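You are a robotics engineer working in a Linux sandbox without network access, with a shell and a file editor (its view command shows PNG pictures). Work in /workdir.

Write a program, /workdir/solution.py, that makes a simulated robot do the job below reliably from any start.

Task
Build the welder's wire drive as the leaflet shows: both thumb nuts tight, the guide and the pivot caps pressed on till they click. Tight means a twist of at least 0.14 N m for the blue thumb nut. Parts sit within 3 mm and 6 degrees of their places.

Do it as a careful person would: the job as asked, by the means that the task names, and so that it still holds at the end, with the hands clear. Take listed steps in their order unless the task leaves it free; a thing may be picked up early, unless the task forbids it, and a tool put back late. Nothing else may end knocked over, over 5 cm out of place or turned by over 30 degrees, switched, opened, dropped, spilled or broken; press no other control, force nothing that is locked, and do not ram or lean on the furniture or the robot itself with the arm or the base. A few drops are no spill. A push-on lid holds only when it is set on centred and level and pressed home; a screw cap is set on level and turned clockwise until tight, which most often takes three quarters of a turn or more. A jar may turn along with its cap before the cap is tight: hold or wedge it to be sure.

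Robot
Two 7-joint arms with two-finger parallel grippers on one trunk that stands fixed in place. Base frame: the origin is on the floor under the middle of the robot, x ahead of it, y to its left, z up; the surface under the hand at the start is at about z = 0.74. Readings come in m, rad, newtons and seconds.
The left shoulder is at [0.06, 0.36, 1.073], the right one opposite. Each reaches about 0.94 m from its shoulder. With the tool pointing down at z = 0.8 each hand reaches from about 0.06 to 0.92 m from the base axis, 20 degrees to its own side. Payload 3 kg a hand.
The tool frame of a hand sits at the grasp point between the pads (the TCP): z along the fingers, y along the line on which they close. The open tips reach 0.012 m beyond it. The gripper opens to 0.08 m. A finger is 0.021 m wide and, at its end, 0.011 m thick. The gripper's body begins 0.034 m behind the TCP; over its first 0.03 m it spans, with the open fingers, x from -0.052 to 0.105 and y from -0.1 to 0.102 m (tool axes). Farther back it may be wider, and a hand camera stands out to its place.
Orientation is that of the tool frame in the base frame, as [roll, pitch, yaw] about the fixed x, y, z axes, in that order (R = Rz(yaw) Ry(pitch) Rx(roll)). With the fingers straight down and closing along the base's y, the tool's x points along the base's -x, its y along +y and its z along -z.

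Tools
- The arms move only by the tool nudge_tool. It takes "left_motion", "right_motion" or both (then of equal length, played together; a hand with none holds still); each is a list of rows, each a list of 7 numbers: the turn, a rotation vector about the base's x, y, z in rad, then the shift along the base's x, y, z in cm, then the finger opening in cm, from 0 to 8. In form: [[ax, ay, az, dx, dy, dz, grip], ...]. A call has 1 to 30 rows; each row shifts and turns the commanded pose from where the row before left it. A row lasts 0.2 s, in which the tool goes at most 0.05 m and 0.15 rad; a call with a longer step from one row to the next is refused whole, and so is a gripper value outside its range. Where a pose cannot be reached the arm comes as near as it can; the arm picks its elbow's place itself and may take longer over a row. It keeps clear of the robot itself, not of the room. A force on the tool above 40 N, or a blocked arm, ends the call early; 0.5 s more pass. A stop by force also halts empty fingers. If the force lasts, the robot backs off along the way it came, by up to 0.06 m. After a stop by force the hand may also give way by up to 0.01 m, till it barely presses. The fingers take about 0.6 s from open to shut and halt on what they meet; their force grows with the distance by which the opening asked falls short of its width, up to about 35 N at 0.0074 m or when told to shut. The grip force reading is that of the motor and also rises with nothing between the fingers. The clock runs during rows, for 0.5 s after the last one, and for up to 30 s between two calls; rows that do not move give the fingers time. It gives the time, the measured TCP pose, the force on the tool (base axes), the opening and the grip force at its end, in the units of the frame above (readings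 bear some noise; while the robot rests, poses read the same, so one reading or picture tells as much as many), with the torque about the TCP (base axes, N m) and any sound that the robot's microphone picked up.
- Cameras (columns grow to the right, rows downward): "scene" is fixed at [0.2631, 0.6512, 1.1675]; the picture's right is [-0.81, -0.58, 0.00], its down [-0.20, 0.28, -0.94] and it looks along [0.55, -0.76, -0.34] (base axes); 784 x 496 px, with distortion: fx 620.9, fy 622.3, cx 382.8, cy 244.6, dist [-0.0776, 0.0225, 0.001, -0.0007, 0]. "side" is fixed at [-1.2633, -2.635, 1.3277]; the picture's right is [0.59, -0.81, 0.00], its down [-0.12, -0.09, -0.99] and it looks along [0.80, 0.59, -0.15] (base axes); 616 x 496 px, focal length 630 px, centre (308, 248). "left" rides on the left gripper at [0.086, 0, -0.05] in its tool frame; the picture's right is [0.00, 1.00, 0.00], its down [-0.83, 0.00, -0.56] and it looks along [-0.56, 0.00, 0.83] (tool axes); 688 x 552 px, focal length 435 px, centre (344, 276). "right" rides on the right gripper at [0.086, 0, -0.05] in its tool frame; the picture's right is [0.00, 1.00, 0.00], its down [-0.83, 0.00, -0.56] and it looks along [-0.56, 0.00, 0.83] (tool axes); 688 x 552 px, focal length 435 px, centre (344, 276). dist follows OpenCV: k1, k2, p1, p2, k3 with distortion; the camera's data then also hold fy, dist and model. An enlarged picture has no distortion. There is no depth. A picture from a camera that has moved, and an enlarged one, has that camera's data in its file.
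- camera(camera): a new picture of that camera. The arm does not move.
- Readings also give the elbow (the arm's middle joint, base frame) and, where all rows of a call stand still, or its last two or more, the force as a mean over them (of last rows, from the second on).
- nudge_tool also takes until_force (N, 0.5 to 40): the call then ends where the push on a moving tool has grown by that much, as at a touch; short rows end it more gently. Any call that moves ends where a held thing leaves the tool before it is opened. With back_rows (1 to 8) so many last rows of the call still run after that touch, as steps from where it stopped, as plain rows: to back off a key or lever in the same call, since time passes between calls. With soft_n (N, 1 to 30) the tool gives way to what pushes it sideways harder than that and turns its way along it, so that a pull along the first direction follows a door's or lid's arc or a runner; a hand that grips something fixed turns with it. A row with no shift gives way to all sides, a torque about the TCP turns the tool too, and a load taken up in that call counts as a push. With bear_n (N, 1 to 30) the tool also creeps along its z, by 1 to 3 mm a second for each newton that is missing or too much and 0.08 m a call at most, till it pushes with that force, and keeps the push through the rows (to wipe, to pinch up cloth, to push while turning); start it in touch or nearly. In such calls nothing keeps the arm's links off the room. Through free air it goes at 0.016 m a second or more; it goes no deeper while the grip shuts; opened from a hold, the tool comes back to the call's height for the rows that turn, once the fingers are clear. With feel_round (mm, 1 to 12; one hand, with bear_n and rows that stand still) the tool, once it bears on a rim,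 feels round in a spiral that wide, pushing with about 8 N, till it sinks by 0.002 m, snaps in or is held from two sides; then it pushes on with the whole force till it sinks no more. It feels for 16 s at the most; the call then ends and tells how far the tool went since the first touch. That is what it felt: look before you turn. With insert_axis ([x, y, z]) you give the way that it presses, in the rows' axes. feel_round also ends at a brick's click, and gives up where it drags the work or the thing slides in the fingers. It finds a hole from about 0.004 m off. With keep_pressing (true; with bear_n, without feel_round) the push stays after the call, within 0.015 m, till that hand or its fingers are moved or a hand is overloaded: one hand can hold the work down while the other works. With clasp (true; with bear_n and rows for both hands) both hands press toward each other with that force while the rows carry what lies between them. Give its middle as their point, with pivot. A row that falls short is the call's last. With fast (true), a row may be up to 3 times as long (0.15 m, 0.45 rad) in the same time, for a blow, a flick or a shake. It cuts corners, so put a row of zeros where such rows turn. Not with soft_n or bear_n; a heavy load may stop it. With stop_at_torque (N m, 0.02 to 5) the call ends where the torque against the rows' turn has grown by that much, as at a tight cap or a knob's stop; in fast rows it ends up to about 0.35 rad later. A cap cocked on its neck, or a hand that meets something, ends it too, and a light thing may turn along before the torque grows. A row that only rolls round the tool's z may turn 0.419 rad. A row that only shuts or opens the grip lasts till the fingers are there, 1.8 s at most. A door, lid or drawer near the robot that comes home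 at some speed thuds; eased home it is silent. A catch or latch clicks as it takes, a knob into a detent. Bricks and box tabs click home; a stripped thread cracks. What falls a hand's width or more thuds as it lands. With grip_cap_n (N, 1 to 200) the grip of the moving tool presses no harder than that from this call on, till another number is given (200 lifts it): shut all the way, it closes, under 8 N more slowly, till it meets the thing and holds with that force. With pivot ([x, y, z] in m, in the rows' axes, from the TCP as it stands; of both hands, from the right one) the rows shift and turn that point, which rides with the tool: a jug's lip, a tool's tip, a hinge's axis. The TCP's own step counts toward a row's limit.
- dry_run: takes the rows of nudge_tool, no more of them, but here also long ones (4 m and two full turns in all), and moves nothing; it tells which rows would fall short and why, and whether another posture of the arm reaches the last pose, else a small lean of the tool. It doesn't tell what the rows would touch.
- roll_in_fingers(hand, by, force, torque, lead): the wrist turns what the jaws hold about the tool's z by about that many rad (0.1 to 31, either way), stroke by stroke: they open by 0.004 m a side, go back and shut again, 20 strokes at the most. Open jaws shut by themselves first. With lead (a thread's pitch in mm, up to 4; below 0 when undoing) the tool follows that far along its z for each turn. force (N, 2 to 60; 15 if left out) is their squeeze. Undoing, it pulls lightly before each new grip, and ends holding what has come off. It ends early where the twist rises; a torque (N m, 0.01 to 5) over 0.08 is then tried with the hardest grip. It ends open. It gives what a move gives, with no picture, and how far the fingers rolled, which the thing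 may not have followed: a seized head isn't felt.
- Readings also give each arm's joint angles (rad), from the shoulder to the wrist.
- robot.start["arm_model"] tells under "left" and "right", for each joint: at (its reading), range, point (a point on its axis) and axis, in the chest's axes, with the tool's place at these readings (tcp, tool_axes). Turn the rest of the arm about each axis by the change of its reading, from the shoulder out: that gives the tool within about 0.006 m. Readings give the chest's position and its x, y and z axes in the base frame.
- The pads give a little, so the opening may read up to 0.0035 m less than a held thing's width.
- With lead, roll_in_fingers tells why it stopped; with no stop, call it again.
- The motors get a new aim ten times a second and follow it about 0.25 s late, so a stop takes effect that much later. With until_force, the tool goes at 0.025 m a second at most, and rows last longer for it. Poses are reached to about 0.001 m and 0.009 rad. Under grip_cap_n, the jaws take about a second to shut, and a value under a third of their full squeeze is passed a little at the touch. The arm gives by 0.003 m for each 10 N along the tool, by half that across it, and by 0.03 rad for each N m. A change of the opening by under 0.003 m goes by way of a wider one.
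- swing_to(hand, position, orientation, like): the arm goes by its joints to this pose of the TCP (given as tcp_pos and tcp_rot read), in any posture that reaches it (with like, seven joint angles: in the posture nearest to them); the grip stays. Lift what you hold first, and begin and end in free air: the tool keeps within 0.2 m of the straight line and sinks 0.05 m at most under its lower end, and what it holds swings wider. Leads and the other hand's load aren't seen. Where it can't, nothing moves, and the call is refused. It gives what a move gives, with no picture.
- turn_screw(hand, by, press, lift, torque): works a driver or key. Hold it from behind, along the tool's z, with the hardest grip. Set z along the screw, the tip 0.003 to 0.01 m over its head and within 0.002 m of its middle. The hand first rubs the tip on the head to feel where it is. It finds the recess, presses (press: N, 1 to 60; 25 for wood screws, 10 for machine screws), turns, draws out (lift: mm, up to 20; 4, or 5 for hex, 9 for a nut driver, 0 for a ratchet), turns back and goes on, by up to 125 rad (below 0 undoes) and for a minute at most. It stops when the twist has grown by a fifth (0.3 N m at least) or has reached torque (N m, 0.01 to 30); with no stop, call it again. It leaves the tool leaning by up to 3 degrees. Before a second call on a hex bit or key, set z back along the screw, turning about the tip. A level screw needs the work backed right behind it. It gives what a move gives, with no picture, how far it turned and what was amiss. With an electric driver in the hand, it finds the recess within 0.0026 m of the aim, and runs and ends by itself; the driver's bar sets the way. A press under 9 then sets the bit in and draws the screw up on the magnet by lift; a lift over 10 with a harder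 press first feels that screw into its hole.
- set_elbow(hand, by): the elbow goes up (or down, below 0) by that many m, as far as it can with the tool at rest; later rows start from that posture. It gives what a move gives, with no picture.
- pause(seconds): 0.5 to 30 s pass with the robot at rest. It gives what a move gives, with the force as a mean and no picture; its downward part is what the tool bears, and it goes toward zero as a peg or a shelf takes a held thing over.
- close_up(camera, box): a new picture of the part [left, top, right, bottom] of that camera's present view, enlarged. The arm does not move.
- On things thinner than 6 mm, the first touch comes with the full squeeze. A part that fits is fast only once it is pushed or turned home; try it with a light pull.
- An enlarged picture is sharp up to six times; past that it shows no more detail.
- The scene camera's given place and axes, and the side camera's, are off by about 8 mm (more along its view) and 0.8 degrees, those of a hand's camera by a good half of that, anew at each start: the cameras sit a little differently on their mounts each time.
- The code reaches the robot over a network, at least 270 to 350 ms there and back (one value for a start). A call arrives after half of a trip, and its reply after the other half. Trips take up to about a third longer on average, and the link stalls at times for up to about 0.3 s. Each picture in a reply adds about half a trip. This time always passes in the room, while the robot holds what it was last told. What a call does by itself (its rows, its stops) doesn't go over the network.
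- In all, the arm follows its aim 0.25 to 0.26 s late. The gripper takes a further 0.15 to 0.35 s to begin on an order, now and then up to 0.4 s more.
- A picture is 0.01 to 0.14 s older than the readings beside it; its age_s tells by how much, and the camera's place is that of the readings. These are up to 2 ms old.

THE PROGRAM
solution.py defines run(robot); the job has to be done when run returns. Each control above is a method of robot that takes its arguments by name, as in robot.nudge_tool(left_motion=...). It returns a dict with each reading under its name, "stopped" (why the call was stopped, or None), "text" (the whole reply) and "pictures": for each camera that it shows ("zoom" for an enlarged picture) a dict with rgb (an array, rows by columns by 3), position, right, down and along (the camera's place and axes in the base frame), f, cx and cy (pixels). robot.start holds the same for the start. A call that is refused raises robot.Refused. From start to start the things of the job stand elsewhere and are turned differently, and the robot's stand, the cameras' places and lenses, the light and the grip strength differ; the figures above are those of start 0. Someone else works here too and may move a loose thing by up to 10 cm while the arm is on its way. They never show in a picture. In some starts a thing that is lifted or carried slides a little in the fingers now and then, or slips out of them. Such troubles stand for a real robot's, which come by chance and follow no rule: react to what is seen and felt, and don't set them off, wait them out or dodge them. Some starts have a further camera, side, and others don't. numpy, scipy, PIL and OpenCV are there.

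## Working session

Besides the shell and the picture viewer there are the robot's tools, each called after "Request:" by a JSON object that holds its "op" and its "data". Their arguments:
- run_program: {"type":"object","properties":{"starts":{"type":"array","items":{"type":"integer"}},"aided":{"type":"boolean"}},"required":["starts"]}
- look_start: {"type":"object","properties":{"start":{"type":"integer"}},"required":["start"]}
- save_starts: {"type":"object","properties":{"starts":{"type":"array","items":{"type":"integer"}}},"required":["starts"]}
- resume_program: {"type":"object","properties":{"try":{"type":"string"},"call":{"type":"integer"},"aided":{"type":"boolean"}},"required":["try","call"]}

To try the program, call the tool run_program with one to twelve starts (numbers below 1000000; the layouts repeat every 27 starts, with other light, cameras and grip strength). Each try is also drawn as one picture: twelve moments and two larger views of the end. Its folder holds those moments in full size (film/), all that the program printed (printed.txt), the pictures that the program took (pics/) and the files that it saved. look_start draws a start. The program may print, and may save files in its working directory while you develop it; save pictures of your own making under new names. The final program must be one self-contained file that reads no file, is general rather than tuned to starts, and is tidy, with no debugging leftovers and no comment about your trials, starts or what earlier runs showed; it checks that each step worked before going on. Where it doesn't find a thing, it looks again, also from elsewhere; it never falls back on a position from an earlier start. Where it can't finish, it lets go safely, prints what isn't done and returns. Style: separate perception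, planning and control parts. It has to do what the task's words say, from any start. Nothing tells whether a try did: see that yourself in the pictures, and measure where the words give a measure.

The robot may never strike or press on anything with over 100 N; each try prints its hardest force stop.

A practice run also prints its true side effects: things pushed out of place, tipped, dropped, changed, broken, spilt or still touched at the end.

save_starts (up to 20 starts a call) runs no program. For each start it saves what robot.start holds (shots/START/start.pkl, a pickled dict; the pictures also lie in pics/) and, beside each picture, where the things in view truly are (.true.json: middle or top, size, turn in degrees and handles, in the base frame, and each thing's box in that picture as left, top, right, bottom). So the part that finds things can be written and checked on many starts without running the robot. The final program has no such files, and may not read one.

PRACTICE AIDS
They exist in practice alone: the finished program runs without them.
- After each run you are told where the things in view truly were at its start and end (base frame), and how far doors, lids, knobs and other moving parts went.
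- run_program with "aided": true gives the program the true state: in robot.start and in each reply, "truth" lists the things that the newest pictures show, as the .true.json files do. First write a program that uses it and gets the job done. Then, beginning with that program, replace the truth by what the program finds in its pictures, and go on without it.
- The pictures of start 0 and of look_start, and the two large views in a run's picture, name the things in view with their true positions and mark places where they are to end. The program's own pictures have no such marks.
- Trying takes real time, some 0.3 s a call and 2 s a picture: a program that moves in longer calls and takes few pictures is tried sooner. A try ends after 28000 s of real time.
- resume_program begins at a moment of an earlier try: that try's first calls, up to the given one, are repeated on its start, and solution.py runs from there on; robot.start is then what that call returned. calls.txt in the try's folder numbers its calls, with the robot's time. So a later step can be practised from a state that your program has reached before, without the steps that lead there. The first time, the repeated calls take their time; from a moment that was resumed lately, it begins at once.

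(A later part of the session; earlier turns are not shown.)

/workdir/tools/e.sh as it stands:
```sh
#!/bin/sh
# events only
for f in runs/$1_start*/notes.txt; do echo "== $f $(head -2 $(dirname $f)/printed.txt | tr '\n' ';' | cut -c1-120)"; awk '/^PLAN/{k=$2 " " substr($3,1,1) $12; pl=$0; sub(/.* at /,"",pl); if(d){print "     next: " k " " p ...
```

Request:
{"op": "run_program", "data": {"starts": [284,285,286,287,288,292,294,296,270,295,276,283]}}

```text
start 284: the program ran to its end; ended at 877 s after 403 calls; force stops 0; side effects: none; picture: runs/025_start284/film.png
truly, at the start (base frame, m): drive plate middle [0.727, 0.303, 0.787], turned 99.0 degrees; brass pinion middle [0.674, -0.003, 0.77], turned 173.0 degrees; black roll gear middle [0.68, 0.077, 0.768], turned -118.0 degrees; silver feed roll middle [0.593, -0.074, 0.766], turned -118.0 degrees; red pressure arm middle [0.852, -0.02, 0.773], turned -117.0 degrees; black roll gear middle [0.782, 0.035, 0.768], turned -148.0 degrees; silver feed roll middle [0.655, -0.108, 0.766], turned -118.0 degrees; red pressure arm middle [0.794, -0.093, 0.773], turned -43.0 degrees; blue thumb nut middle [0.669, -0.063, 0.77], turned 71.0 degrees; yellow pivot cap middle [0.718, -0.097, 0.767], turned -47.0 degrees; blue thumb nut middle [0.737, -0.055, 0.77], turned -118.0 degrees; yellow pivot cap middle [0.732, -0.007, 0.767], turned 102.0 degrees; white wire guide middle [0.756, -0.178, 0.774], turned -49.0 degrees; drive parts board middle [0.715, -0.038, 0.75], turned -118.0 degrees
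truly, at the end (base frame, m): drive plate middle [0.725, 0.303, 0.787], turned 98.0 degrees; brass pinion middle [0.786, 0.312, 0.796], turned 170.0 degrees; black roll gear middle [0.766, 0.279, 0.794], turned -125.0 degrees; silver feed roll middle [0.758, 0.338, 0.808], turned -120.0 degrees; red pressure arm middle [0.723, 0.355, 0.815], turned -83.0 degrees; black roll gear middle [0.758, 0.338, 0.794], turned -172.0 degrees; silver feed roll middle [0.766, 0.279, 0.808], turned -117.0 degrees; red pressure arm middle [0.737, 0.254, 0.815], turned 98.0 degrees; blue thumb nut middle [0.766, 0.279, 0.824], turned -3.0 degrees; yellow pivot cap middle [0.72, 0.378, 0.833], turned -47.0 degrees; blue thumb nut middle [0.758, 0.338, 0.824], turned -159.0 degrees; yellow pivot cap middle [0.741, 0.23, 0.833], turned 101.0 degrees; white wire guide middle [0.744, 0.306, 0.806], turned -82.0 degrees

start 285: the program ran to its end; ended at 932 s after 416 calls; force stops 0; side effects: none; picture: runs/025_start285/film.png
truly, at the start (base frame, m): drive plate middle [0.738, 0.274, 0.787], turned -20.0 degrees; brass pinion middle [0.644, -0.162, 0.77], turned -120.0 degrees; black roll gear middle [0.648, -0.073, 0.768], turned -64.0 degrees; silver feed roll middle [0.641, -0.223, 0.766], turned -29.0 degrees; red pressure arm middle [0.848, -0.126, 0.773], turned 51.0 degrees; black roll gear middle [0.743, -0.088, 0.768], turned -94.0 degrees; silver feed roll middle [0.711, -0.247, 0.766], turned -141.0 degrees; red pressure arm middle [0.832, -0.213, 0.773], turned -94.0 degrees; blue thumb nut middle [0.734, -0.157, 0.77], turned -115.0 degrees; yellow pivot cap middle [0.767, -0.271, 0.767], turned 162.0 degrees; blue thumb nut middle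 [0.782, -0.188, 0.77], turned 164.0 degrees; yellow pivot cap middle [0.642, -0.27, 0.767], turned 75.0 degrees; white wire guide middle [0.792, -0.131, 0.774], turned -94.0 degrees; drive parts board middle [0.743, -0.173, 0.75], turned -94.0 degrees
truly, at the end (base frame, m): drive plate middle [0.738, 0.274, 0.787], turned -20.0 degrees; brass pinion middle [0.717, 0.216, 0.796], turned -114.0 degrees; black roll gear middle [0.697, 0.249, 0.794], turned -59.0 degrees; silver feed roll middle [0.753, 0.229, 0.808], turned -29.0 degrees; red pressure arm middle [0.784, 0.252, 0.815], turned 159.0 degrees; black roll gear middle [0.753, 0.229, 0.794], turned -90.0 degrees; silver feed roll middle [0.697, 0.249, 0.808], turned -141.0 degrees; red pressure arm middle [0.689, 0.288, 0.815], turned -18.0 degrees; blue thumb nut middle [0.697, 0.249, 0.824], turned 171.0 degrees; yellow pivot cap middle [0.666, 0.295, 0.833], turned 162.0 degrees; blue thumb nut middle [0.753, 0.229, 0.824], turned 160.0 degrees; yellow pivot cap middle [0.806, 0.243, 0.833], turned 74.0 degrees; white wire guide middle [0.731, 0.256, 0.806], turned 160.0 degrees; drive parts board middle [0.743, -0.173, 0.75], turned -94.0 degrees

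start 286: the program ran to its end; ended at 1120 s after 493 calls; force stops 0; side effects: none; picture: runs/025_start286/film.png
truly, at the start (base frame, m): drive plate middle [0.812, 0.288, 0.787], turned 82.0 degrees; brass pinion middle [0.664, -0.085, 0.77], turned -84.0 degrees; black roll gear middle [0.639, 0.007, 0.768], turned -3.0 degrees; silver feed roll middle [0.662, -0.142, 0.766], turned -11.0 degrees; red pressure arm middle [0.837, 0.015, 0.773], turned -84.0 degrees; black roll gear middle [0.739, 0.014, 0.768], turned -84.0 degrees; silver feed roll middle [0.752, -0.156, 0.766], turned -122.0 degrees; red pressure arm middle [0.849, -0.094, 0.773], turned -84.0 degrees; blue thumb nut middle [0.724, -0.078, 0.77], turned -84.0 degrees; yellow pivot cap middle [0.813, -0.132, 0.767], turned -171.0 degrees; blue thumb nut middle [0.782, -0.072, 0.77], turned -84.0 degrees; yellow pivot cap middle [0.807, -0.182, 0.767], turned 5.0 degrees; white wire guide middle [0.724, -0.039, 0.774], turned -66.0 degrees; drive parts board middle [0.753, -0.07, 0.75], turned -84.0 degrees
truly, at the end (base frame, m): drive plate middle [0.793, 0.291, 0.787], turned 72.0 degrees; brass pinion middle [0.851, 0.273, 0.796], turned -78.0 degrees; black roll gear middle [0.837, 0.309, 0.794], turned 12.0 degrees; silver feed roll middle [0.819, 0.251, 0.808], turned -16.0 degrees; red pressure arm middle [0.813, 0.338, 0.815], turned -108.0 degrees; black roll gear middle [0.819, 0.251, 0.794], turned -89.0 degrees; silver feed roll middle [0.838, 0.309, 0.808], turned -121.0 degrees; red pressure arm middle [0.782, 0.241, 0.815], turned 73.0 degrees; blue thumb nut middle [0.819, 0.251, 0.824], turned -164.0 degrees; yellow pivot cap middle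 [0.775, 0.218, 0.833], turned -173.0 degrees; blue thumb nut middle [0.838, 0.309, 0.824], turned 172.0 degrees; yellow pivot cap middle [0.82, 0.361, 0.833], turned 6.0 degrees; white wire guide middle [0.811, 0.286, 0.806], turned -108.0 degrees

start 287: the program ran to its end; ended at 988 s after 427 calls; force stops 0; side effects: none; picture: runs/025_start287/film.png
truly, at the start (base frame, m): drive plate middle [0.786, 0.265, 0.787], turned 10.0 degrees; brass pinion middle [0.663, -0.077, 0.77], turned -101.0 degrees; black roll gear middle [0.685, 0.011, 0.768], turned -101.0 degrees; silver feed roll middle [0.664, -0.145, 0.766], turned -135.0 degrees; red pressure arm middle [0.855, -0.003, 0.773], turned 10.0 degrees; black roll gear middle [0.764, -0.005, 0.768], turned -101.0 degrees; silver feed roll middle [0.715, -0.174, 0.766], turned -101.0 degrees; red pressure arm middle [0.844, -0.139, 0.773], turned 114.0 degrees; blue thumb nut middle [0.722, -0.088, 0.77], turned -101.0 degrees; yellow pivot cap middle [0.783, -0.148, 0.767], turned -101.0 degrees; blue thumb nut middle [0.779, -0.1, 0.77], turned -101.0 degrees; yellow pivot cap middle [0.774, -0.196, 0.767], turned -101.0 degrees; white wire guide middle [0.813, -0.214, 0.774], turned -26.0 degrees
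truly, at the end (base frame, m): drive plate middle [0.785, 0.264, 0.787], turned 10.0 degrees; brass pinion middle [0.796, 0.204, 0.796], turned -106.0 degrees; black roll gear middle [0.821, 0.233, 0.794], turned -91.0 degrees; silver feed roll middle [0.762, 0.223, 0.808], turned -135.0 degrees; red pressure arm middle [0.736, 0.251, 0.815], turned 11.0 degrees; black roll gear middle [0.762, 0.223, 0.794], turned -95.0 degrees; silver feed roll middle [0.821, 0.233, 0.808], turned -101.0 degrees; red pressure arm middle [0.836, 0.269, 0.815], turned -172.0 degrees; blue thumb nut middle [0.762, 0.223, 0.824], turned -143.0 degrees; yellow pivot cap middle [0.86, 0.273, 0.833], turned -101.0 degrees; blue thumb nut middle [0.821, 0.233, 0.824], turned -72.0 degrees; yellow pivot cap middle [0.712, 0.247, 0.833], turned -104.0 degrees; white wire guide middle [0.788, 0.246, 0.806], turned 10.0 degrees

start 288: the program ran to its end; ended at 911 s after 411 calls; force stops 0; side effects: none; picture: runs/025_start288/film.png
truly, at the start (base frame, m): drive plate middle [0.728, 0.132, 0.787], turned 176.0 degrees; brass pinion middle [0.646, -0.154, 0.77], turned -83.0 degrees; black roll gear middle [0.64, -0.064, 0.768], turned -83.0 degrees; silver feed roll middle [0.648, -0.217, 0.766], turned -79.0 degrees; red pressure arm middle [0.829, -0.078, 0.773], turned 92.0 degrees; black roll gear middle [0.719, -0.055, 0.768], turned -83.0 degrees; silver feed roll middle [0.721, -0.243, 0.766], turned 142.0 degrees; red pressure arm middle [0.83, -0.162, 0.773], turned -83.0 degrees; blue thumb nut middle [0.718, -0.165, 0.77], turned -105.0 degrees; yellow pivot cap middle [0.691, -0.113, 0.767], turned -19.0 degrees; blue thumb nut middle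 [0.763, -0.14, 0.77], turned -83.0 degrees; yellow pivot cap middle [0.788, -0.233, 0.767], turned -83.0 degrees; white wire guide middle [0.731, -0.103, 0.774], turned -13.0 degrees; drive parts board middle [0.734, -0.139, 0.75], turned -83.0 degrees
truly, at the end (base frame, m): drive plate middle [0.728, 0.133, 0.787], turned 176.0 degrees; brass pinion middle [0.732, 0.194, 0.796], turned -88.0 degrees; black roll gear middle [0.7, 0.172, 0.794], turned -81.0 degrees; silver feed roll middle [0.76, 0.168, 0.808], turned -84.0 degrees; red pressure arm middle [0.677, 0.141, 0.815], turned -4.0 degrees; black roll gear middle [0.76, 0.168, 0.794], turned -82.0 degrees; silver feed roll middle [0.7, 0.172, 0.808], turned 142.0 degrees; red pressure arm middle [0.779, 0.134, 0.815], turned 178.0 degrees; blue thumb nut middle [0.76, 0.168, 0.824], turned 174.0 degrees; yellow pivot cap middle [0.803, 0.133, 0.833], turned -19.0 degrees; blue thumb nut middle [0.7, 0.172, 0.824], turned -167.0 degrees; yellow pivot cap middle [0.653, 0.142, 0.833], turned -82.0 degrees; white wire guide middle [0.729, 0.151, 0.806], turned -4.0 degrees; drive parts board middle [0.734, -0.139, 0.75], turned -83.0 degrees

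start 292: the program ran to its end; ended at 957 s after 408 calls; force stops 0; side effects: none; picture: runs/025_start292/film.png
truly, at the start (base frame, m): drive plate middle [0.841, 0.236, 0.787], turned -79.0 degrees; brass pinion middle [0.653, -0.094, 0.77], turned 110.0 degrees; black roll gear middle [0.669, 0.011, 0.768], turned -91.0 degrees; silver feed roll middle [0.652, -0.159, 0.766], turned -145.0 degrees; red pressure arm middle [0.846, 0.0, 0.773], turned -91.0 degrees; black roll gear middle [0.749, 0.01, 0.768], turned -91.0 degrees; silver feed roll middle [0.746, -0.182, 0.766], turned -71.0 degrees; red pressure arm middle [0.844, -0.11, 0.773], turned -91.0 degrees; blue thumb nut middle [0.719, -0.106, 0.77], turned -25.0 degrees; yellow pivot cap middle [0.828, -0.184, 0.767], turned -144.0 degrees; blue thumb nut middle [0.781, -0.08, 0.77], turned -91.0 degrees; yellow pivot cap middle [0.794, -0.176, 0.767], turned -91.0 degrees; white wire guide middle [0.719, -0.041, 0.774], turned 38.0 degrees; drive parts board middle [0.753, -0.075, 0.75], turned -91.0 degrees
truly, at the end (base frame, m): drive plate middle [0.821, 0.245, 0.787], turned -71.0 degrees; brass pinion middle [0.764, 0.226, 0.796], turned 110.0 degrees; black roll gear middle [0.796, 0.205, 0.794], turned -98.0 degrees; silver feed roll middle [0.777, 0.262, 0.808], turned -145.0 degrees; red pressure arm middle [0.833, 0.196, 0.815], turned 107.0 degrees; black roll gear middle [0.777, 0.262, 0.794], turned -85.0 degrees; silver feed roll middle [0.796, 0.205, 0.808], turned -75.0 degrees; red pressure arm middle [0.801, 0.292, 0.815], turned -71.0 degrees; blue thumb nut middle [0.777, 0.262, 0.824], turned -38.0 degrees; yellow pivot cap middle [0.841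, 0.173, 0.833], turned -141.0 degrees; blue thumb nut middle [0.796, 0.205, 0.824], turned 168.0 degrees; yellow pivot cap middle [0.793, 0.315, 0.833], turned -91.0 degrees; white wire guide middle [0.804, 0.24, 0.806], turned 108.0 degrees

start 294: the program ran to its end; ended at 808 s after 372 calls; force stops 0; side effects: none; picture: runs/025_start294/film.png
truly, at the start (base frame, m): drive plate middle [0.684, 0.312, 0.787], turned -116.0 degrees; brass pinion middle [0.625, -0.097, 0.77], turned -81.0 degrees; black roll gear middle [0.6, -0.014, 0.768], turned 76.0 degrees; silver feed roll middle [0.638, -0.181, 0.766], turned -81.0 degrees; red pressure arm middle [0.793, 0.011, 0.773], turned -81.0 degrees; black roll gear middle [0.696, 0.005, 0.768], turned -81.0 degrees; silver feed roll middle [0.708, -0.171, 0.766], turned -81.0 degrees; red pressure arm middle [0.81, -0.098, 0.773], turned -81.0 degrees; blue thumb nut middle [0.685, -0.088, 0.77], turned -81.0 degrees; yellow pivot cap middle [0.819, -0.17, 0.767], turned -54.0 degrees; blue thumb nut middle [0.742, -0.079, 0.77], turned -81.0 degrees; yellow pivot cap middle [0.77, -0.171, 0.767], turned -81.0 degrees; white wire guide middle [0.753, -0.027, 0.774], turned -81.0 degrees; drive parts board middle [0.714, -0.079, 0.75], turned -81.0 degrees
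truly, at the end (base frame, m): drive plate middle [0.684, 0.313, 0.787], turned -116.0 degrees; brass pinion middle [0.629, 0.339, 0.796], turned -81.0 degrees; black roll gear middle [0.637, 0.302, 0.794], turned 83.0 degrees; silver feed roll middle [0.664, 0.356, 0.808], turned -81.0 degrees; red pressure arm middle [0.702, 0.36, 0.815], turned -115.0 degrees; black roll gear middle [0.664, 0.356, 0.794], turned -84.0 degrees; silver feed roll middle [0.637, 0.302, 0.808], turned -81.0 degrees; red pressure arm middle [0.657, 0.269, 0.815], turned 63.0 degrees; blue thumb nut middle [0.663, 0.356, 0.824], turned -147.0 degrees; yellow pivot cap middle [0.646, 0.247, 0.833], turned -33.0 degrees; blue thumb nut middle [0.637, 0.302, 0.824], turned -156.0 degrees; yellow pivot cap middle [0.712, 0.382, 0.833], turned -77.0 degrees; white wire guide middle [0.667, 0.321, 0.806], turned -116.0 degrees

start 296: the program ran to its end; ended at 936 s after 409 calls; force stops 0; side effects: none; picture: runs/025_start296/film.png
truly, at the start (base frame, m): drive plate middle [0.819, 0.223, 0.787], turned 20.0 degrees; brass pinion middle [0.654, -0.084, 0.77], turned 83.0 degrees; black roll gear middle [0.696, 0.016, 0.768], turned -109.0 degrees; silver feed roll middle [0.636, -0.158, 0.766], turned 15.0 degrees; red pressure arm middle [0.86, -0.051, 0.773], turned -109.0 degrees; black roll gear middle [0.771, -0.01, 0.768], turned -109.0 degrees; silver feed roll middle [0.733, -0.147, 0.766], turned -103.0 degrees; red pressure arm middle [0.823, -0.155, 0.773], turned -109.0 degrees; blue thumb nut middle [0.734, -0.086, 0.77], turned -13.0 degrees; yellow pivot cap middle [0.681, -0.036, 0.767], turned 152.0 degrees; blue thumb nut middle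 [0.773, -0.106, 0.77], turned -109.0 degrees; yellow pivot cap middle [0.754, -0.2, 0.767], turned -109.0 degrees; white wire guide middle [0.807, -0.065, 0.774], turned -109.0 degrees; drive parts board middle [0.748, -0.092, 0.75], turned -109.0 degrees
truly, at the end (base frame, m): drive plate middle [0.795, 0.227, 0.787], turned 11.0 degrees; brass pinion middle [0.806, 0.167, 0.796], turned 78.0 degrees; black roll gear middle [0.772, 0.185, 0.794], turned -115.0 degrees; silver feed roll middle [0.772, 0.185, 0.808], turned 23.0 degrees; red pressure arm middle [0.845, 0.233, 0.815], turned -172.0 degrees; black roll gear middle [0.831, 0.196, 0.794], turned -48.0 degrees; silver feed roll middle [0.831, 0.196, 0.808], turned -104.0 degrees; red pressure arm middle [0.745, 0.213, 0.815], turned 12.0 degrees; blue thumb nut middle [0.772, 0.185, 0.824], turned -16.0 degrees; yellow pivot cap middle [0.722, 0.208, 0.833], turned 154.0 degrees; blue thumb nut middle [0.831, 0.196, 0.824], turned 147.0 degrees; yellow pivot cap middle [0.869, 0.236, 0.833], turned -107.0 degrees; white wire guide middle [0.798, 0.209, 0.806], turned -169.0 degrees

start 270: the program ran to its end; ended at 1053 s after 478 calls; force stops 1, the hardest at 40 N; side effects: none; picture: runs/025_start270/film.png
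truly, at the start (base frame, m): drive plate middle [0.759, 0.192, 0.787], turned 15.0 degrees; brass pinion middle [0.714, -0.109, 0.77], turned 173.0 degrees; black roll gear middle [0.768, -0.007, 0.768], turned 96.0 degrees; silver feed roll middle [0.69, -0.178, 0.766], turned -110.0 degrees; red pressure arm middle [0.906, -0.103, 0.773], turned 160.0 degrees; black roll gear middle [0.848, -0.035, 0.768], turned 145.0 degrees; silver feed roll middle [0.756, -0.202, 0.766], turned -110.0 degrees; red pressure arm middle [0.88, -0.187, 0.773], turned -110.0 degrees; blue thumb nut middle [0.753, -0.071, 0.77], turned -114.0 degrees; yellow pivot cap middle [0.791, -0.17, 0.767], turned 147.0 degrees; blue thumb nut middle [0.83, -0.138, 0.77], turned -110.0 degrees; yellow pivot cap middle [0.84, -0.235, 0.767], turned -74.0 degrees; white wire guide middle [0.803, -0.087, 0.774], turned 19.0 degrees
truly, at the end (base frame, m): drive plate middle [0.759, 0.192, 0.787], turned 15.0 degrees; brass pinion middle [0.775, 0.133, 0.796], turned 174.0 degrees; black roll gear middle [0.739, 0.148, 0.794], turned 106.0 degrees; silver feed roll middle [0.74, 0.148, 0.808], turned -109.0 degrees; red pressure arm middle [0.809, 0.201, 0.815], turned -166.0 degrees; black roll gear middle [0.797, 0.164, 0.794], turned 43.0 degrees; silver feed roll middle [0.797, 0.164, 0.808], turned -110.0 degrees; red pressure arm middle [0.711, 0.173, 0.815], turned 14.0 degrees; blue thumb nut middle [0.74, 0.148, 0.824], turned 158.0 degrees; yellow pivot cap middle [0.688, 0.167, 0.833], turned 149.0 degrees; blue thumb nut middle [0.797, 0.164, 0.824], turned 162.0 degrees; yellow pivot cap middle [0.832, 0.207, 0.833], turned -72.0 degrees; white wire guide middle [0.764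, 0.174, 0.806], turned 15.0 degrees

start 295: the program ran to its end; ended at 954 s after 406 calls; force stops 0; side effects: none; picture: runs/025_start295/film.png
truly, at the start (base frame, m): drive plate middle [0.76, 0.223, 0.787], turned 35.0 degrees; brass pinion middle [0.658, -0.059, 0.77], turned 6.0 degrees; black roll gear middle [0.68, 0.002, 0.768], turned -90.0 degrees; silver feed roll middle [0.674, -0.173, 0.766], turned -90.0 degrees; red pressure arm middle [0.857, -0.008, 0.773], turned -90.0 degrees; black roll gear middle [0.76, 0.002, 0.768], turned -90.0 degrees; silver feed roll middle [0.744, -0.173, 0.766], turned -90.0 degrees; red pressure arm middle [0.856, -0.118, 0.773], turned -90.0 degrees; blue thumb nut middle [0.735, -0.088, 0.77], turned -90.0 degrees; yellow pivot cap middle [0.811, -0.18, 0.767], turned 2.0 degrees; blue thumb nut middle [0.793, -0.089, 0.77], turned -90.0 degrees; yellow pivot cap middle [0.817, 0.028, 0.767], turned 116.0 degrees; white wire guide middle [0.77, -0.13, 0.774], turned -39.0 degrees; drive parts board middle [0.765, -0.083, 0.75], turned -90.0 degrees
truly, at the end (base frame, m): drive plate middle [0.76, 0.223, 0.787], turned 35.0 degrees; brass pinion middle [0.795, 0.173, 0.796], turned 8.0 degrees; black roll gear middle [0.805, 0.21, 0.794], turned -101.0 degrees; silver feed roll middle [0.805, 0.21, 0.808], turned -60.0 degrees; red pressure arm middle [0.804, 0.248, 0.815], turned -144.0 degrees; black roll gear middle [0.757, 0.175, 0.794], turned -104.0 degrees; silver feed roll middle [0.757, 0.175, 0.808], turned -95.0 degrees; red pressure arm middle [0.721, 0.189, 0.815], turned 34.0 degrees; blue thumb nut middle [0.756, 0.175, 0.824], turned -86.0 degrees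; yellow pivot cap middle [0.824, 0.262, 0.833], turned 3.0 degrees; blue thumb nut middle [0.806, 0.209, 0.824], turned 162.0 degrees; yellow pivot cap middle [0.701, 0.176, 0.833], turned 116.0 degrees; white wire guide middle [0.77, 0.207, 0.806], turned 35.0 degrees

start 276: the program ran to its end; ended at 969 s after 430 calls; force stops 0; side effects: none; picture: runs/025_start276/film.png
truly, at the start (base frame, m): drive plate middle [0.785, 0.165, 0.787], turned -154.0 degrees; brass pinion middle [0.627, -0.205, 0.77], turned 5.0 degrees; black roll gear middle [0.623, -0.089, 0.768], turned 155.0 degrees; silver feed roll middle [0.667, -0.267, 0.766], turned 103.0 degrees; red pressure arm middle [0.812, -0.053, 0.773], turned 14.0 degrees; black roll gear middle [0.72, -0.113, 0.768], turned 177.0 degrees; silver feed roll middle [0.719, -0.264, 0.766], turned -83.0 degrees; red pressure arm middle [0.844, -0.234, 0.773], turned 110.0 degrees; blue thumb nut middle [0.793, -0.258, 0.77], turned 100.0 degrees; yellow pivot cap middle [0.711, -0.203, 0.767], turned -112.0 degrees; blue thumb nut middle [0.756, -0.173, 0.77], turned -83.0 degrees; yellow pivot cap middle [0.796, -0.173, 0.767], turned -81.0 degrees; white wire guide middle [0.772, -0.1, 0.774], turned 44.0 degrees; drive parts board middle [0.728, -0.172, 0.75], turned -83.0 degrees
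truly, at the end (base frame, m): drive plate middle [0.772, 0.167, 0.787], turned -156.0 degrees; brass pinion middle [0.747, 0.223, 0.796], turned 5.0 degrees; black roll gear middle [0.784, 0.213, 0.794], turned 158.0 degrees; silver feed roll middle [0.784, 0.214, 0.808], turned 102.0 degrees; red pressure arm middle [0.817, 0.193, 0.815], turned -156.0 degrees; black roll gear middle [0.729, 0.189, 0.794], turned -151.0 degrees; silver feed roll middle [0.73, 0.189, 0.808], turned -83.0 degrees; red pressure arm middle [0.724, 0.15, 0.815], turned 24.0 degrees; blue thumb nut middle [0.73, 0.189, 0.824], turned -152.0 degrees; yellow pivot cap middle [0.838, 0.203, 0.833], turned -112.0 degrees; blue thumb nut middle [0.784, 0.214, 0.824], turned -151.0 degrees; yellow pivot cap middle [0.702, 0.141, 0.833], turned -81.0 degrees; white wire guide middle [0.765, 0.184, 0.806], turned 24.0 degrees; drive parts board middle [0.728, -0.172, 0.75], turned -83.0 degrees

start 283: the program ran to its end; ended at 1043 s after 459 calls; force stops 0; side effects: none; picture: runs/025_start283/film.png
truly, at the start (base frame, m): drive plate middle [0.733, 0.184, 0.787], turned 52.0 degrees; brass pinion middle [0.694, -0.221, 0.77], turned -59.0 degrees; black roll gear middle [0.659, -0.083, 0.768], turned -75.0 degrees; silver feed roll middle [0.806, -0.13, 0.766], turned -167.0 degrees; red pressure arm middle [0.818, -0.042, 0.773], turned 14.0 degrees; black roll gear middle [0.736, -0.062, 0.768], turned -75.0 degrees; silver feed roll middle [0.768, -0.234, 0.766], turned -75.0 degrees; red pressure arm middle [0.861, -0.151, 0.773], turned -75.0 degrees; blue thumb nut middle [0.739, -0.175, 0.77], turned 108.0 degrees; yellow pivot cap middle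 [0.791, -0.18, 0.767], turned 24.0 degrees; blue thumb nut middle [0.816, -0.223, 0.77], turned 108.0 degrees; yellow pivot cap middle [0.886, -0.214, 0.767], turned 131.0 degrees; white wire guide middle [0.688, -0.145, 0.774], turned 160.0 degrees; drive parts board middle [0.764, -0.142, 0.75], turned -75.0 degrees
truly, at the end (base frame, m): drive plate middle [0.732, 0.184, 0.787], turned 52.0 degrees; brass pinion middle [0.78, 0.146, 0.796], turned -59.0 degrees; black roll gear middle [0.743, 0.137, 0.794], turned -75.0 degrees; silver feed roll middle [0.78, 0.184, 0.808], turned -167.0 degrees; red pressure arm middle [0.704, 0.141, 0.815], turned 53.0 degrees; black roll gear middle [0.78, 0.184, 0.794], turned -73.0 degrees; silver feed roll middle [0.743, 0.137, 0.808], turned -75.0 degrees; red pressure arm middle [0.768, 0.221, 0.815], turned -129.0 degrees; blue thumb nut middle [0.743, 0.137, 0.824], turned 24.0 degrees; blue thumb nut middle [0.78, 0.184, 0.824], turned 107.0 degrees; yellow pivot cap middle [0.783, 0.24, 0.833], turned 32.0 degrees; white wire guide middle [0.747, 0.172, 0.806], turned -128.0 degrees
```

```bash
cd /workdir; sh tools/e.sh 025 | grep -v "^== .*notes.txt $"; grep -n "40 N\|force above\|stopped by force" runs/025_start270/notes.txt | cut -c1-400 | head; grep "^SEEN" runs/025_start283/notes.txt | tail -3; grep -c "^harder" runs/025_start*/notes.txt | tr '\n' ' ' | sed 's/runs\/025_start//g; s/\/notes.txt//g'
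```

```text
 DROP arm r-16 [ 878. -185. 788.] to [632. -15. 740.] stop p[768.2 -97.1 798.8] line 605
 next: arm r4 [ 826. -123. 785.] to [629. -3. 740.] 
 arm r4: SETBACK the right hand was stopped on its way: stopped in row 13 (right hand): the force on the tool passed its limit at 40 N (the readings are from after the st
 next: arm r4 [ 826. -123. 785.] to [629. -3. 740.] 
 arm r4: SETBACK the red pressure arm isn't where it was line 661
 next: arm r0 [762. -39. 784.] to [629. -3. 740.] 
 arm l0: SETBACK the red pressure arm isn't where it was line 775
 next: arm l0 [681. -4. 764.] to [832. 208. 802.] 
 DROP gear l4 [735. -61. 775.] to [781. 185. 786.] stop p[775.4 -3.8 809.5] line 176
 next: gear l4 [735. -61. 775.] to [781. 185. 786.] 
 DROP gear l4 [735. -61. 775.] to [781. 185. 786.] stop p[784.3 14.1 810.9] line 235
 next: gear l4 [736. -57. 775.] to [781. 185. 786.] 
 DROP gear l0 [681. 79. 775.] to [770. 280. 786.] stop p[750.8 148.9 800.5] line 143
 next: gear l0 [706. 94. 775.] to [770. 280. 786.] 
 DROP arm l0 [ 653. -101. 784.] to [745. 230. 802.] stop p[678.6 -17. 794.2] line 584
 next: arm l0 [658. -98. 784.] to [745. 230. 802.] 
 arm l0: SETBACK the red pressure arm at (-75, 24) mm on the plate isn't down on its seat line 691
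 next: arm l0 [742. 230. 845.] to [742. 230. 802.] 
 gear l0: SETBACK the black roll gear isn't where it was line 184
 next: gear l0 [698. 6. 774.] to [838. 308. 786.] 
 guide l0: SETBACK the white wire guide has turned in the fingers line 322
 next: guide l0 [724. -40. 788.] to [811. 286. 792.] 
 DROP roll l0 [ 662. -141. 774.] to [820. 251. 802.] stop p[684. -31.8 802. ] line 371
 next: roll l0 [ 668. -102. 774.] to [820. 251. 802.] 
 DROP arm r12 [847. -91. 787.] to [ 668. -107. 760.] stop p[739.9 -80.3 797.6] line 692
 next: arm l-4 [749. -62. 785.] to [776. 218. 802.] 
 DROP arm l0 [692. -65. 784.] to [821. 361. 802.] stop p[715.9 24.7 794. ] line 777
 next: arm l0 [692. -54. 784.] to [821. 361. 802.] 
 DROP arm l0 [692. -54. 784.] to [821. 361. 802.] stop p[749.8 165.7 843.4] line 838
 next: arm l0 [757. 118. 764.] to [821. 361. 802.] 
 cap l0: SETBACK the yellow pivot cap at (-75, 24) mm on the plate won't click line 708
 next: cap l0 [ 651. -132. 774.] to [711. 246. 825.] 
 roll r0: SETBACK the silver feed roll isn't where it was line 264
 next: roll r0 [ 649. -218. 774.] to [649. -85. 760.] 
 DROP arm r-28 [843. 2. 789.] to [ 689. -120. 760.] stop p[755.3 -45.1 801.4] line 599
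 next: arm r12 [808. -15. 786.] to [ 689. -120. 760.] 
 roll l0: SETBACK the silver feed roll isn't where it was line 305
 next: roll l0 [711. -16. 774.] to [758. 175. 802.] 
 DROP gear l4 [770. -11. 775.] to [832. 198. 786.] stop p[831.6 149.6 845.9] line 190
 next: gear l4 [828. 146. 801.] to [832. 198. 786.] 
650:play r t728.5 p[756.4 -35.1 796.5] y79 F[0.2, 0.3, 2.2] M[0.02, -0.04, 0.0] o19.7 g0.1 stops so far: 1, the hardest at 40 N stopped in row 13 (right hand): the force on the tool passed its limit at 40 N (the readings are from after the stop); the commanded pose is now the measured one {} [127.8  -31.63   1.5 ]
651:SETBACK the right hand was stopped on its way: stopped in row 13 (right hand): the force on the tool passed its limit at 40 N (the readings are from after the stop); the commanded pose is now the measured one
653:play r t732.1 p[ 827.6 -123.3  795.3] y-1 F[0.3, 0.2, -0.3] M[-0.01, -0.02, 0.0] o0.0 g22.0 stops so far: 1, the hardest at 40 N {} [ 1.  -0.1  0.3]
654:play r t734.6 p[ 826.5 -123.5  782.4] y-0 F[-0.1, 0.2, 0.7] M[0.0, 0.0, 0.02] o0.0 g21.7 stops so far: 1, the hardest at 40 N {'until_force': 3} [-0.1 -0.3  0.4]
656:play r t736.0 p[ 826.7 -123.5  781.5] y-0 F[-0.2, -1.0, -0.5] M[0.04, -0.02, 0.02] o29.1 g0.0 stops so far: 1, the hardest at 40 N {} [ 0.13 -0.21 -0.62]
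657:play r t738.4 p[ 827.2 -122.3  881. ] y-0 F[1.2, -0.5, 0.8] M[-0.02, 0.0, 0.0] o29.1 g0.1 stops so far: 1, the hardest at 40 N {} [ 0.5   1.2  -1.05]
659:play r t740.8 p[ 826.4 -123.7  882.1] y-0 F[-0.2, 0.6, 0.5] M[-0.01, 0.02, -0.01] o29.1 g0.0 stops so far: 1, the hardest at 40 N {} [ 0.52 -0.2   0.05]
662:play r t743.1 p[ 763.9 -144.   932.2] y17 F[-0.1, -0.5, 0.7] M[-0.02, -0.02, 0.0] o29.1 g0.0 stops so far: 1, the hardest at 40 N {} [ 0.4  -1.   -0.74]
664:play r t747.0 p[757.9 -87.5 882. ] y93 F[0.7, -0.6, 0.6] M[0.02, 0.01, -0.03] o29.1 g0.1 stops so far: 1, the hardest at 40 N {} [ 0.86  1.09 -0.03]
666:play r t750.7 p[684.9 -92.3 882.2] y23 F[0.1, 0.1, -0.9] M[0.03, -0.01, -0.02] o29.1 g0.1 stops so far: 1, the hardest at 40 N {} [0.63 0.41 0.19]
SEEN arm -1.60 0.00
SEEN cap 0.80 0.00
SEEN cap 0.40 0.00
270:6 276:4 283:4 284:10 285:4 286:5 287:4 288:5 292:5 294:4 295:4 296:5 
```

```bash
cd /workdir; sed -n '636,650p' runs/025_start270/notes.txt | cut -c1-260; grep -l "won't click" runs/025_start*/notes.txt; f=$(grep -l "won't click" runs/025_start*/notes.txt); sed -n '686,716p' $f | cut -c1-230
```

```text
identify armF6 0.27 0.15 [ 801.03 -130.35  760.03] 266.84
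stock board [ 804. -125.  760.] n=4 missing [] cap[ 838. -236.  760.] arm[ 927. -112.  760.] cap[ 789. -170.  760.] arm[ 827. -123.  760.]
PLAN arm right cost 0.8 w20 askew 0 seat False lean 4 yaw -0->180 at [ 826. -123.  785.] to [629.  -3. 740.]  
play r t716.3 p[ 825.6 -122.8  882.9] y-0 F[-0.9, 0.1, -0.1] M[-0.02, 0.0, -0.02] o29.0 g0.1  {} [-0.65  0.14  0.88]
pic 99 right
locate arm 0.78 [-0.8  0.   0. ]
play r t720.6 p[ 826.3 -123.1  811.5] y-0 F[0.2, -0.1, 0.1] M[0.0, -0.01, -0.01] o29.0 g0.0  {'until_force': 5} [ 0.27 -0.06  0.73]
pic 100 right
locate arm 0.77 [0. 0. 0.]
play r t723.2 p[ 826.4 -123.3  785.2] y-0 F[0.1, -0.7, 0.9] M[-0.05, 0.0, -0.01] o29.0 g0.1  {'until_force': 5} [ 0.42 -0.25  0.44]
play r t724.6 p[ 826.1 -123.4  784.9] y-0 F[-0.3, 0.7, 0.0] M[0.02, 0.01, -0.03] o19.2 g27.6  {} [-0.01 -0.27  0.01]
pic 101 right
hold [ -0.27   0.   -24.95] 180.13
path [794, 794, 794, 794, 794, 794, 794, 794, 794, 794, 794, 794, 794, 794, 794, 794, 794, 794, 794, 794, 794, 794, 794, 794, 794]
play r t728.5 p[756.4 -35.1 796.5] y79 F[0.2, 0.3, 2.2] M[0.02, -0.04, 0.0] o19.7 g0.1 stops so far: 1, the hardest at 40 N stopped in row 13 (right hand): the force on the tool passed its limit at 40 N (the readings are from after the stop); the commanded pos
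runs/025_start287/notes.txt
locate cap 0.78 [0. 0. 0.]
play l t849.1 p[ 650.3 -132.9  772.4] y-10 F[-0.1, 0.0, 0.3] M[-0.02, -0.05, 0.01] o27.0 g0.0  {'until_force': 5} [ 0.16 -1.02 -1.55]
play l t850.5 p[ 650.5 -132.6  772.3] y-10 F[0.5, 1.2, 3.3] M[0.05, 0.0, -0.01] o17.0 g35.0  {} [ 0.31 -0.41 -1.19]
pic 111 left
hold [ -0.57   0.   -13.39] 10.12
path [782, 782, 782, 782, 782, 782, 782, 782, 782, 782, 782, 782, 788, 809, 809, 809, 834, 846, 857, 857, 857]
play l t857.0 p[711.9 243.3 855.2] y-10 F[-0.8, -0.5, -1.2] M[0.0, 0.01, -0.01] o17.0 g35.1  {} [-0.1  -1.93 -2.1 ]
pic 112 left
platescore 0.10
plate score 2 [0, 3]
plate [-0.41  0.72  0.  ] -0.02
pic 113 left
slide 0.00 0.00 0.73
play l t862.0 p[711.6 245.9 838.4] y-10 F[0.6, -1.0, 0.7] M[0.0, 0.02, 0.04] o17.0 g34.8 stopped in row 13 (left hand): the force on the tool changed by as much as was asked; the commanded pose now lies on the row's line, as far a
height 0.13 off [-0.01 -0.07]
play l t864.5 p[711.6 245.8 838.3] y-10 F[0.1, -0.8, 2.0] M[-0.02, 0.03, 0.0] o17.0 g34.5 stopped in row 8 (left hand): the force on the tool changed by as much as was asked; the commanded pose now lies on the row's line, as far a
pressed 0.03
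play l t867.2 p[712.1 245.8 838.3] y-10 F[-0.8, -0.4, 3.2] M[-0.01, 0.05, -0.03] o17.0 g35.5 stopped in row 8 (left hand): the force on the tool changed by as much as was asked; the commanded pose now lies on the row's line, as fa
pressed 0.03
play l t869.7 p[712.2 246.  837.8] y-10 F[-5.8, 0.1, 25.4] M[0.01, 0.11, -0.03] o17.0 g34.8  {'until_force': 32} [ 0.1   0.2  11.53]
pressed -0.47
play l t874.0 p[712.3 245.9 837.8] y-10 F[-3.9, -0.4, 16.8] M[0.05, 0.06, -0.01] o17.0 g34.9  {'until_force': 3} [ 0.1 -0.1 -5. ]
SETBACK the yellow pivot cap at (-75, 24) mm on the plate won't click
play l t875.8 p[710.5 245.  848.7] y-10 F[0.3, 0.3, 0.1] M[0.0, -0.01, 0.01] o17.0 g35.2  {'until_force': 10} [ -1.73  -0.97 -12.07]
path [857, 857, 857, 846, 834, 809, 809, 809, 788, 782, 782, 782, 782, 782, 782, 782, 782, 782, 782, 782, 782]
play l t881.8 p[ 651.3 -134.3  782.7] y-10 F[-0.1, -0.2, -0.8] M[-0.02, 0.0, -0.02] o17.0 g35.0  {} [ 0.78 -1.28  0.43]
play l t884.5 p[ 651.6 -132.5  771.9] y-10 F[-0.5, 0.5, 0.0] M[0.03, 0.0, 0.0] o17.0 g34.9 stopped in row 8 (left hand): the force on the tool changed by as much as was asked; the commanded pose now lies on the row's line, as far 
set down [ 1.08  0.52 -0.37]
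play l t885.9 p[ 651.6 -132.4  771.9] y-10 F[0.3, -0.8, 0.5] M[-0.02, 0.03, 0.03] o26.8 g0.1  {} [0.  0.1 0. ]
play l t888.4 p[ 652.6 -131.7  881. ] y-10 F[0.0, -0.1, -0.3] M[0.0, 0.02, 0.0] o26.8 g0.1  {} [1.   0.7  0.12]
PLAN cap left cost 0.0 w18 askew 0 seat True lean 0 yaw -10->-10 at [ 651. -132.  774.] to [711. 246. 825.]  
```

```bash
cd /workdir; for f in runs/025_start*/notes.txt; do awk '/^PLAN/{k=$2; s=($0~/seat True/)} k=="cap"&&s&&/^hold/{printf "hold %s ", $0~/\[ /?$5:$4} k=="cap"&&s&&/^height/{printf "h%s ", $2} k=="cap"&&s&&/^pressed/{printf "p%s ", $2} k=="cap"&&/heard/{printf "CLICK "} k=="cap"&&/^SEEN/{printf "seen%s | ", $3} END{print ""}' $f; done; f=$(grep -l "isn't down on its seat" runs/025_start*/notes.txt); echo $f; sed -n '668,712p' $f | cut -c1-200
```

```text
hold -14.21] h7.03 h0.53 CLICK p-0.67 seen0.40 | hold -14.52] h0.94 CLICK p-0.26 seen0.40 | 
hold -13.69] h6.81 CLICK h0.21 seen0.00 | hold -15.03] h1.07 CLICK p-0.13 seen0.40 | 
hold -14.84] h0.70 CLICK p-0.40 seen0.80 | hold -14.44] h6.30 CLICK p-0.70 seen0.40 | 
hold -14.03] h1.09 CLICK p-0.51 seen0.40 | hold -16.82] h0.72 CLICK p-0.38 seen0.40 | 
hold -15.13] h0.77 CLICK p-0.43 seen0.40 | hold -15.83] h6.90 CLICK h-0.50 seen0.00 | 
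hold -15.45] h1.03 CLICK p-0.17 seen0.80 | hold -14.78] h7.30 h1.60 CLICK p0.50 seen0.40 | 
hold -13.39] h0.13 p0.03 p0.03 p-0.47 hold -15.07] h5.70 CLICK p-0.60 seen0.40 | hold -13.93] h0.94 p0.84 CLICK p-0.26 seen-0.40 | 
hold -13.5 h6.20 CLICK p-0.90 seen0.00 | hold -13.6 h1.30 CLICK p0.10 seen0.40 | 
hold -14.42] h6.30 CLICK p-0.40 seen-0.40 | hold -16.07] h8.60 CLICK h-0.70 seen0.00 | 
hold -13.99] h5.70 CLICK p-0.70 seen0.00 | hold -14.19] h8.23 CLICK h0.13 seen-0.40 | 
hold -16.77] h1.11 CLICK p-0.09 seen0.40 | hold -13.65] h1.17 CLICK p-0.03 seen0.40 | 
hold -14.61] h7.00 h1.20 CLICK p-0.40 seen0.80 | hold -15.88] h2.85 CLICK p-0.75 seen0.40 | 
runs/025_start284/notes.txt
play l t702.6 p[741.4 229.7 847.7] y-80 F[-0.4, -0.6, -0.5] M[0.04, 0.08, 0.01] o19.1 g28.1 the left tool went since the first touch: [-0.0025, -0.0012, -0.0042] stopped in row 5 (left hand): it sank 
height 20.60 off [-4.24 -0.54]
play l t704.1 p[741.9 229.9 847.6] y-80 F[-1.2, -0.5, -0.9] M[0.12, 0.05, 0.0] o19.1 g28.2 stopped in row 3 (left hand): the force on the tool changed by as much as was asked; the commanded pose now l
harder 20.50
play l t705.7 p[741.9 229.9 847.4] y-80 F[0.4, -0.7, 0.5] M[0.09, 0.02, -0.02] o19.1 g27.8 stopped in row 4 (left hand): the force on the tool changed by as much as was asked; the commanded pose now l
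pic 99 left
slide 0.00 0.00 0.22
play l t707.9 p[740.8 230.4 847.5] y-80 F[0.1, 0.4, -0.3] M[0.0, -0.02, 0.01] o29.0 g0.1  {} [-1.   0.4  0.3]
play l t709.5 p[739.8 230.6 883.1] y-80 F[-0.5, 0.0, 0.4] M[-0.01, -0.02, -0.01] o29.0 g0.0  {} [-1.    0.2   1.01]
pic 100 left
plate score 2 [0, 3]
plate [-1.71 -0.56  0.  ] -1.33
pic 101 left
seat score 0.69
SEEN arm 19.20 -7.00
play l t716.2 p[733.1 205.  916.8] y69 F[-0.5, 0.0, 0.6] M[0.05, -0.01, -0.02] o29.0 g0.1  {} [ 0.36 -0.11 -0.29]
pic 102 left
seat score 0.65
SEEN arm 19.60 -6.00
play l t721.8 p[730.6 251.5 916.7] y-61 F[-0.2, 0.0, 0.1] M[-0.02, 0.04, -0.04] o29.0 g0.2  {} [ 1.43 -1.44 -0.47]
pic 103 left
seat score 0.74
SEEN arm 18.80 -6.00
SETBACK the red pressure arm at (-75, 24) mm on the plate isn't down on its seat
PLAN arm left cost 0.4 w20 askew 0 seat True lean 0 yaw -87->-81 at [742. 230. 845.] to [742. 230. 802.]  
play l t724.7 p[742.1 227.5 881.8] y-87 F[0.6, 1.0, -0.7] M[0.05, -0.02, 0.02] o29.0 g0.1  {} [ 0.   -2.33 -0.31]
pic 104 left
locate arm 0.74 [0. 0. 0.]
play l t726.6 p[743.1 229.4 871.4] y-88 F[0.0, -0.1, 0.2] M[0.03, -0.01, -0.03] o29.0 g0.2  {'until_force': 5} [1.04 0.27 0.49]
pic 105 left
locate arm 0.71 [0.  0.8 0. ]
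play l t729.2 p[741.3 229.6 844. ] y-88 F[0.1, 0.0, 0.6] M[-0.02, 0.04, -0.01] o29.0 g0.0  {'until_force': 5} [-0.77  0.44 -0.91]
play l t730.6 p[741.4 229.6 844. ] y-87 F[0.2, 0.2, -0.4] M[-0.02, 0.0, 0.02] o19.6 g28.1  {} [-0.44  0.31 -0.64]
pic 106 left
hold [  0.99   0.   -23.19] 179.70
path [868, 868]
play l t732.9 p[741.3 230.8 868.2] y-81 F[0.3, -0.2, -1.1] M[-0.04, -0.02, 0.0] o19.6 g28.5  {} [-0.64 -0.03 -0.1 ]
pic 107 left
platescore 0.45
plate score 2 [0, 3]
plate [-0.15 -0.21  0.  ] -0.05
pic 108 left
slide 0.00 0.00 0.91
play l t738.5 p[741.7 230.  843.2] y-81 F[-0.3, -2.9, -3.1] M[-0.03, 0.01, 0.01] o19.5 g28.7 stopped in row 17 (left hand): the force on the tool changed by as much as was asked; the commanded pose no
harder 17.87
```

```bash
cd /workdir; sed -n '645,667p;713,728p' runs/025_start284/notes.txt | sed 's/stopped in row.*was asked.*{/STOP {/' | cut -c1-210; for f in runs/025_start*/notes.txt; do awk '/^PLAN/{k=$2; s=($0~/seat True/)} k=="arm"&&s&&/^height/{printf "h%s ", $2} k=="arm"&&s&&/^harder/{printf "H%s ", $2} k=="arm"&&/^SEEN/{printf "seen%s/%s | ", $3,$4} END{print ""}' $f; done
```

```text
slide 0.50 -4.00 0.39
play l t664.1 p[745.6 229.5 860.9] y-80 F[0.1, -0.6, -0.3] M[-0.02, 0.02, 0.02] o18.9 g28.1 STOP {'until_force': 4} [ 0.05 -0.72 36.8 ]
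height 33.80 off [ 0.05 -0.72]
play l t669.7 p[745.  231.7 852.7] y-80 F[0.5, 1.0, 0.7] M[0.01, 0.0, 0.0] o19.1 g27.5 the left tool went since the first touch: [-0.0008, 0.0023, -0.0084] stopped in row 5 (left hand): it sank and bears again,
height 25.60 off [-0.55  1.48]
play l t671.1 p[745.  231.6 852.6] y-80 F[-0.3, 0.6, 0.7] M[0.08, 0.02, -0.01] o19.1 g28.0 STOP {'until_force': 4} [ 0.  -0.1 28.5]
harder 25.50
play l t672.8 p[745.2 231.6 852.5] y-80 F[0.0, -1.0, 0.1] M[0.06, 0.0, -0.02] o19.1 g27.5 STOP {'until_force': 9} [ 0.2 -0.1 28.4]
pic 98 left
slide 0.25 -2.00 0.34
height 25.30 off [-0.14  1.16]
play l t678.4 p[744.6 231.1 851.7] y-80 F[-0.7, -0.6, -0.2] M[0.07, -0.01, 0.01] o19.1 g28.2 the left tool went since the first touch: [-0.0007, -0.0003, -0.0007] stopped in row 5 (left hand): it sank and bears
height 24.60 off [-1.04  0.86]
play l t679.6 p[745.2 231.1 858.4] y-80 F[0.7, -0.2, 0.7] M[-0.01, 0.01, 0.01] o19.1 g27.9  {'until_force': 15} [0.6 0.  0.7]
play l t681.7 p[745.2 231.  852. ] y-80 F[0.8, -2.1, -1.8] M[-0.02, 0.04, 0.01] o19.1 g27.9 STOP {'until_force': 4} [ 0.11 -0.72 27.9 ]
harder 24.90
play l t683.5 p[745.2 230.9 851.7] y-80 F[-0.6, -0.4, 0.0] M[0.0, 0.02, 0.0] o19.1 g27.9 STOP {'until_force': 9} [ 0.11 -0.82 27.6 ]
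height 24.60 off [-0.44  0.66]
play l t688.8 p[743.8 230.6 850.6] y-80 F[-1.7, -1.0, 0.3] M[0.07, 0.08, 0.02] o19.1 g27.8 the left tool went since the first touch: [-0.0012, -0.0003, -0.001] stopped in row 5 (left hand): it sank and bears ag
height 23.50 off [-1.84  0.36]
play l t690.0 p[743.7 230.7 851.2] y-80 F[2.3, -3.5, -11.5] M[0.04, -0.06, 0.01] o19.1 g28.6  {'until_force': 15} [-0.1  0.1 -5.4]
play l t691.3 p[744.  231.1 856.4] y-80 F[-1.4, -0.8, -0.5] M[-0.01, 0.0, -0.01] o19.1 g27.7 STOP {'until_force': 4} [-1.09 -0.62 32.3 ]
height 29.30 off [-1.64  0.86]
play l t742.1 p[741.8 229.5 824.8] y-81 F[3.8, -1.4, 0.1] M[0.03, -0.03, 0.01] o19.5 g28.1  {'until_force': 9} [ 0.06 -1.07  2.47]
height -0.53 off [ 0.06 -1.07]
play l t743.5 p[740.5 229.9 824.1] y-81 F[-0.1, 0.6, -0.1] M[0.01, 0.0, -0.04] o29.5 g0.1  {} [-1.26 -0.35  1.03]
play l t745.4 p[740.4 230.3 881. ] y-81 F[0.0, -0.3, -0.9] M[0.01, -0.01, 0.04] o29.5 g0.0  {} [-0.1   0.4  -1.14]
pic 109 left
plate score 2 [0, 3]
plate [ 0.2  -0.01  0.  ] 0.01
pic 110 left
seat score 0.66
SEEN arm -0.40 0.00
PLAN arm left cost 7.2 w63 askew 0 seat False lean -32 yaw -207->-210 at [851. -14. 789.] to [652. -60. 760.]  
play l t752.3 p[853.6 -14.6 883.4] y-207 F[-0.5, -0.6, 0.2] M[0.02, 0.01, -0.03] o72.2 g0.0  {} [ 2.18 -0.08  1.26]
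pic 111 left
locate arm 0.82 [ 1.6 -2.4  0. ]
play l t756.7 p[851.3 -17.  814.1] y-207 F[0.4, -0.1, 0.4] M[0.0, 0.04, -0.03] o72.2 g0.2  {'until_force': 5} [-1.84 -0.12  0.18]
pic 112 left
H5.73 h0.03 seen-0.40/-2.00 | H19.67 h-0.23 seen-1.20/-1.00 | 
H4.70 h-0.20 seen-1.20/-1.00 | h31.07 h-0.13 seen-0.40/0.00 | 
h0.26 seen-0.40/1.00 | H27.10 h-0.10 seen-1.60/0.00 | 
h33.80 h25.60 H25.50 h25.30 h24.60 H24.90 h24.60 h23.50 h29.30 h20.60 H20.50 seen19.20/-7.00 | seen19.60/-6.00 | seen18.80/-6.00 | H17.87 h-0.53 seen-0.40/0.00 | H7.33 h0.03 seen-0.80/0.00 | 
h0.41 seen-0.80/2.00 | h30.46 h-0.24 seen-0.40/0.00 | 
h29.70 h-0.30 seen-0.40/0.00 | H17.06 h0.66 seen-1.20/0.00 | 
h30.93 h-0.17 seen-0.80/1.00 | h31.17 h-0.03 seen-0.80/-2.00 | 
h33.09 h-0.21 seen-0.80/1.00 | H13.87 h0.07 seen-0.40/1.00 | 
H8.66 h-0.24 seen0.00/0.00 | h30.68 h-0.02 seen-0.40/0.00 | 
H9.58 h0.18 seen0.00/0.00 | H28.20 h-0.20 seen-0.40/0.00 | 
h29.24 h-0.96 seen-0.80/-2.00 | h32.04 h-0.46 seen-0.80/2.00 | 
h31.27 h-0.73 seen-0.80/1.00 | h32.82 h-0.58 seen-0.80/-2.00 | 
```

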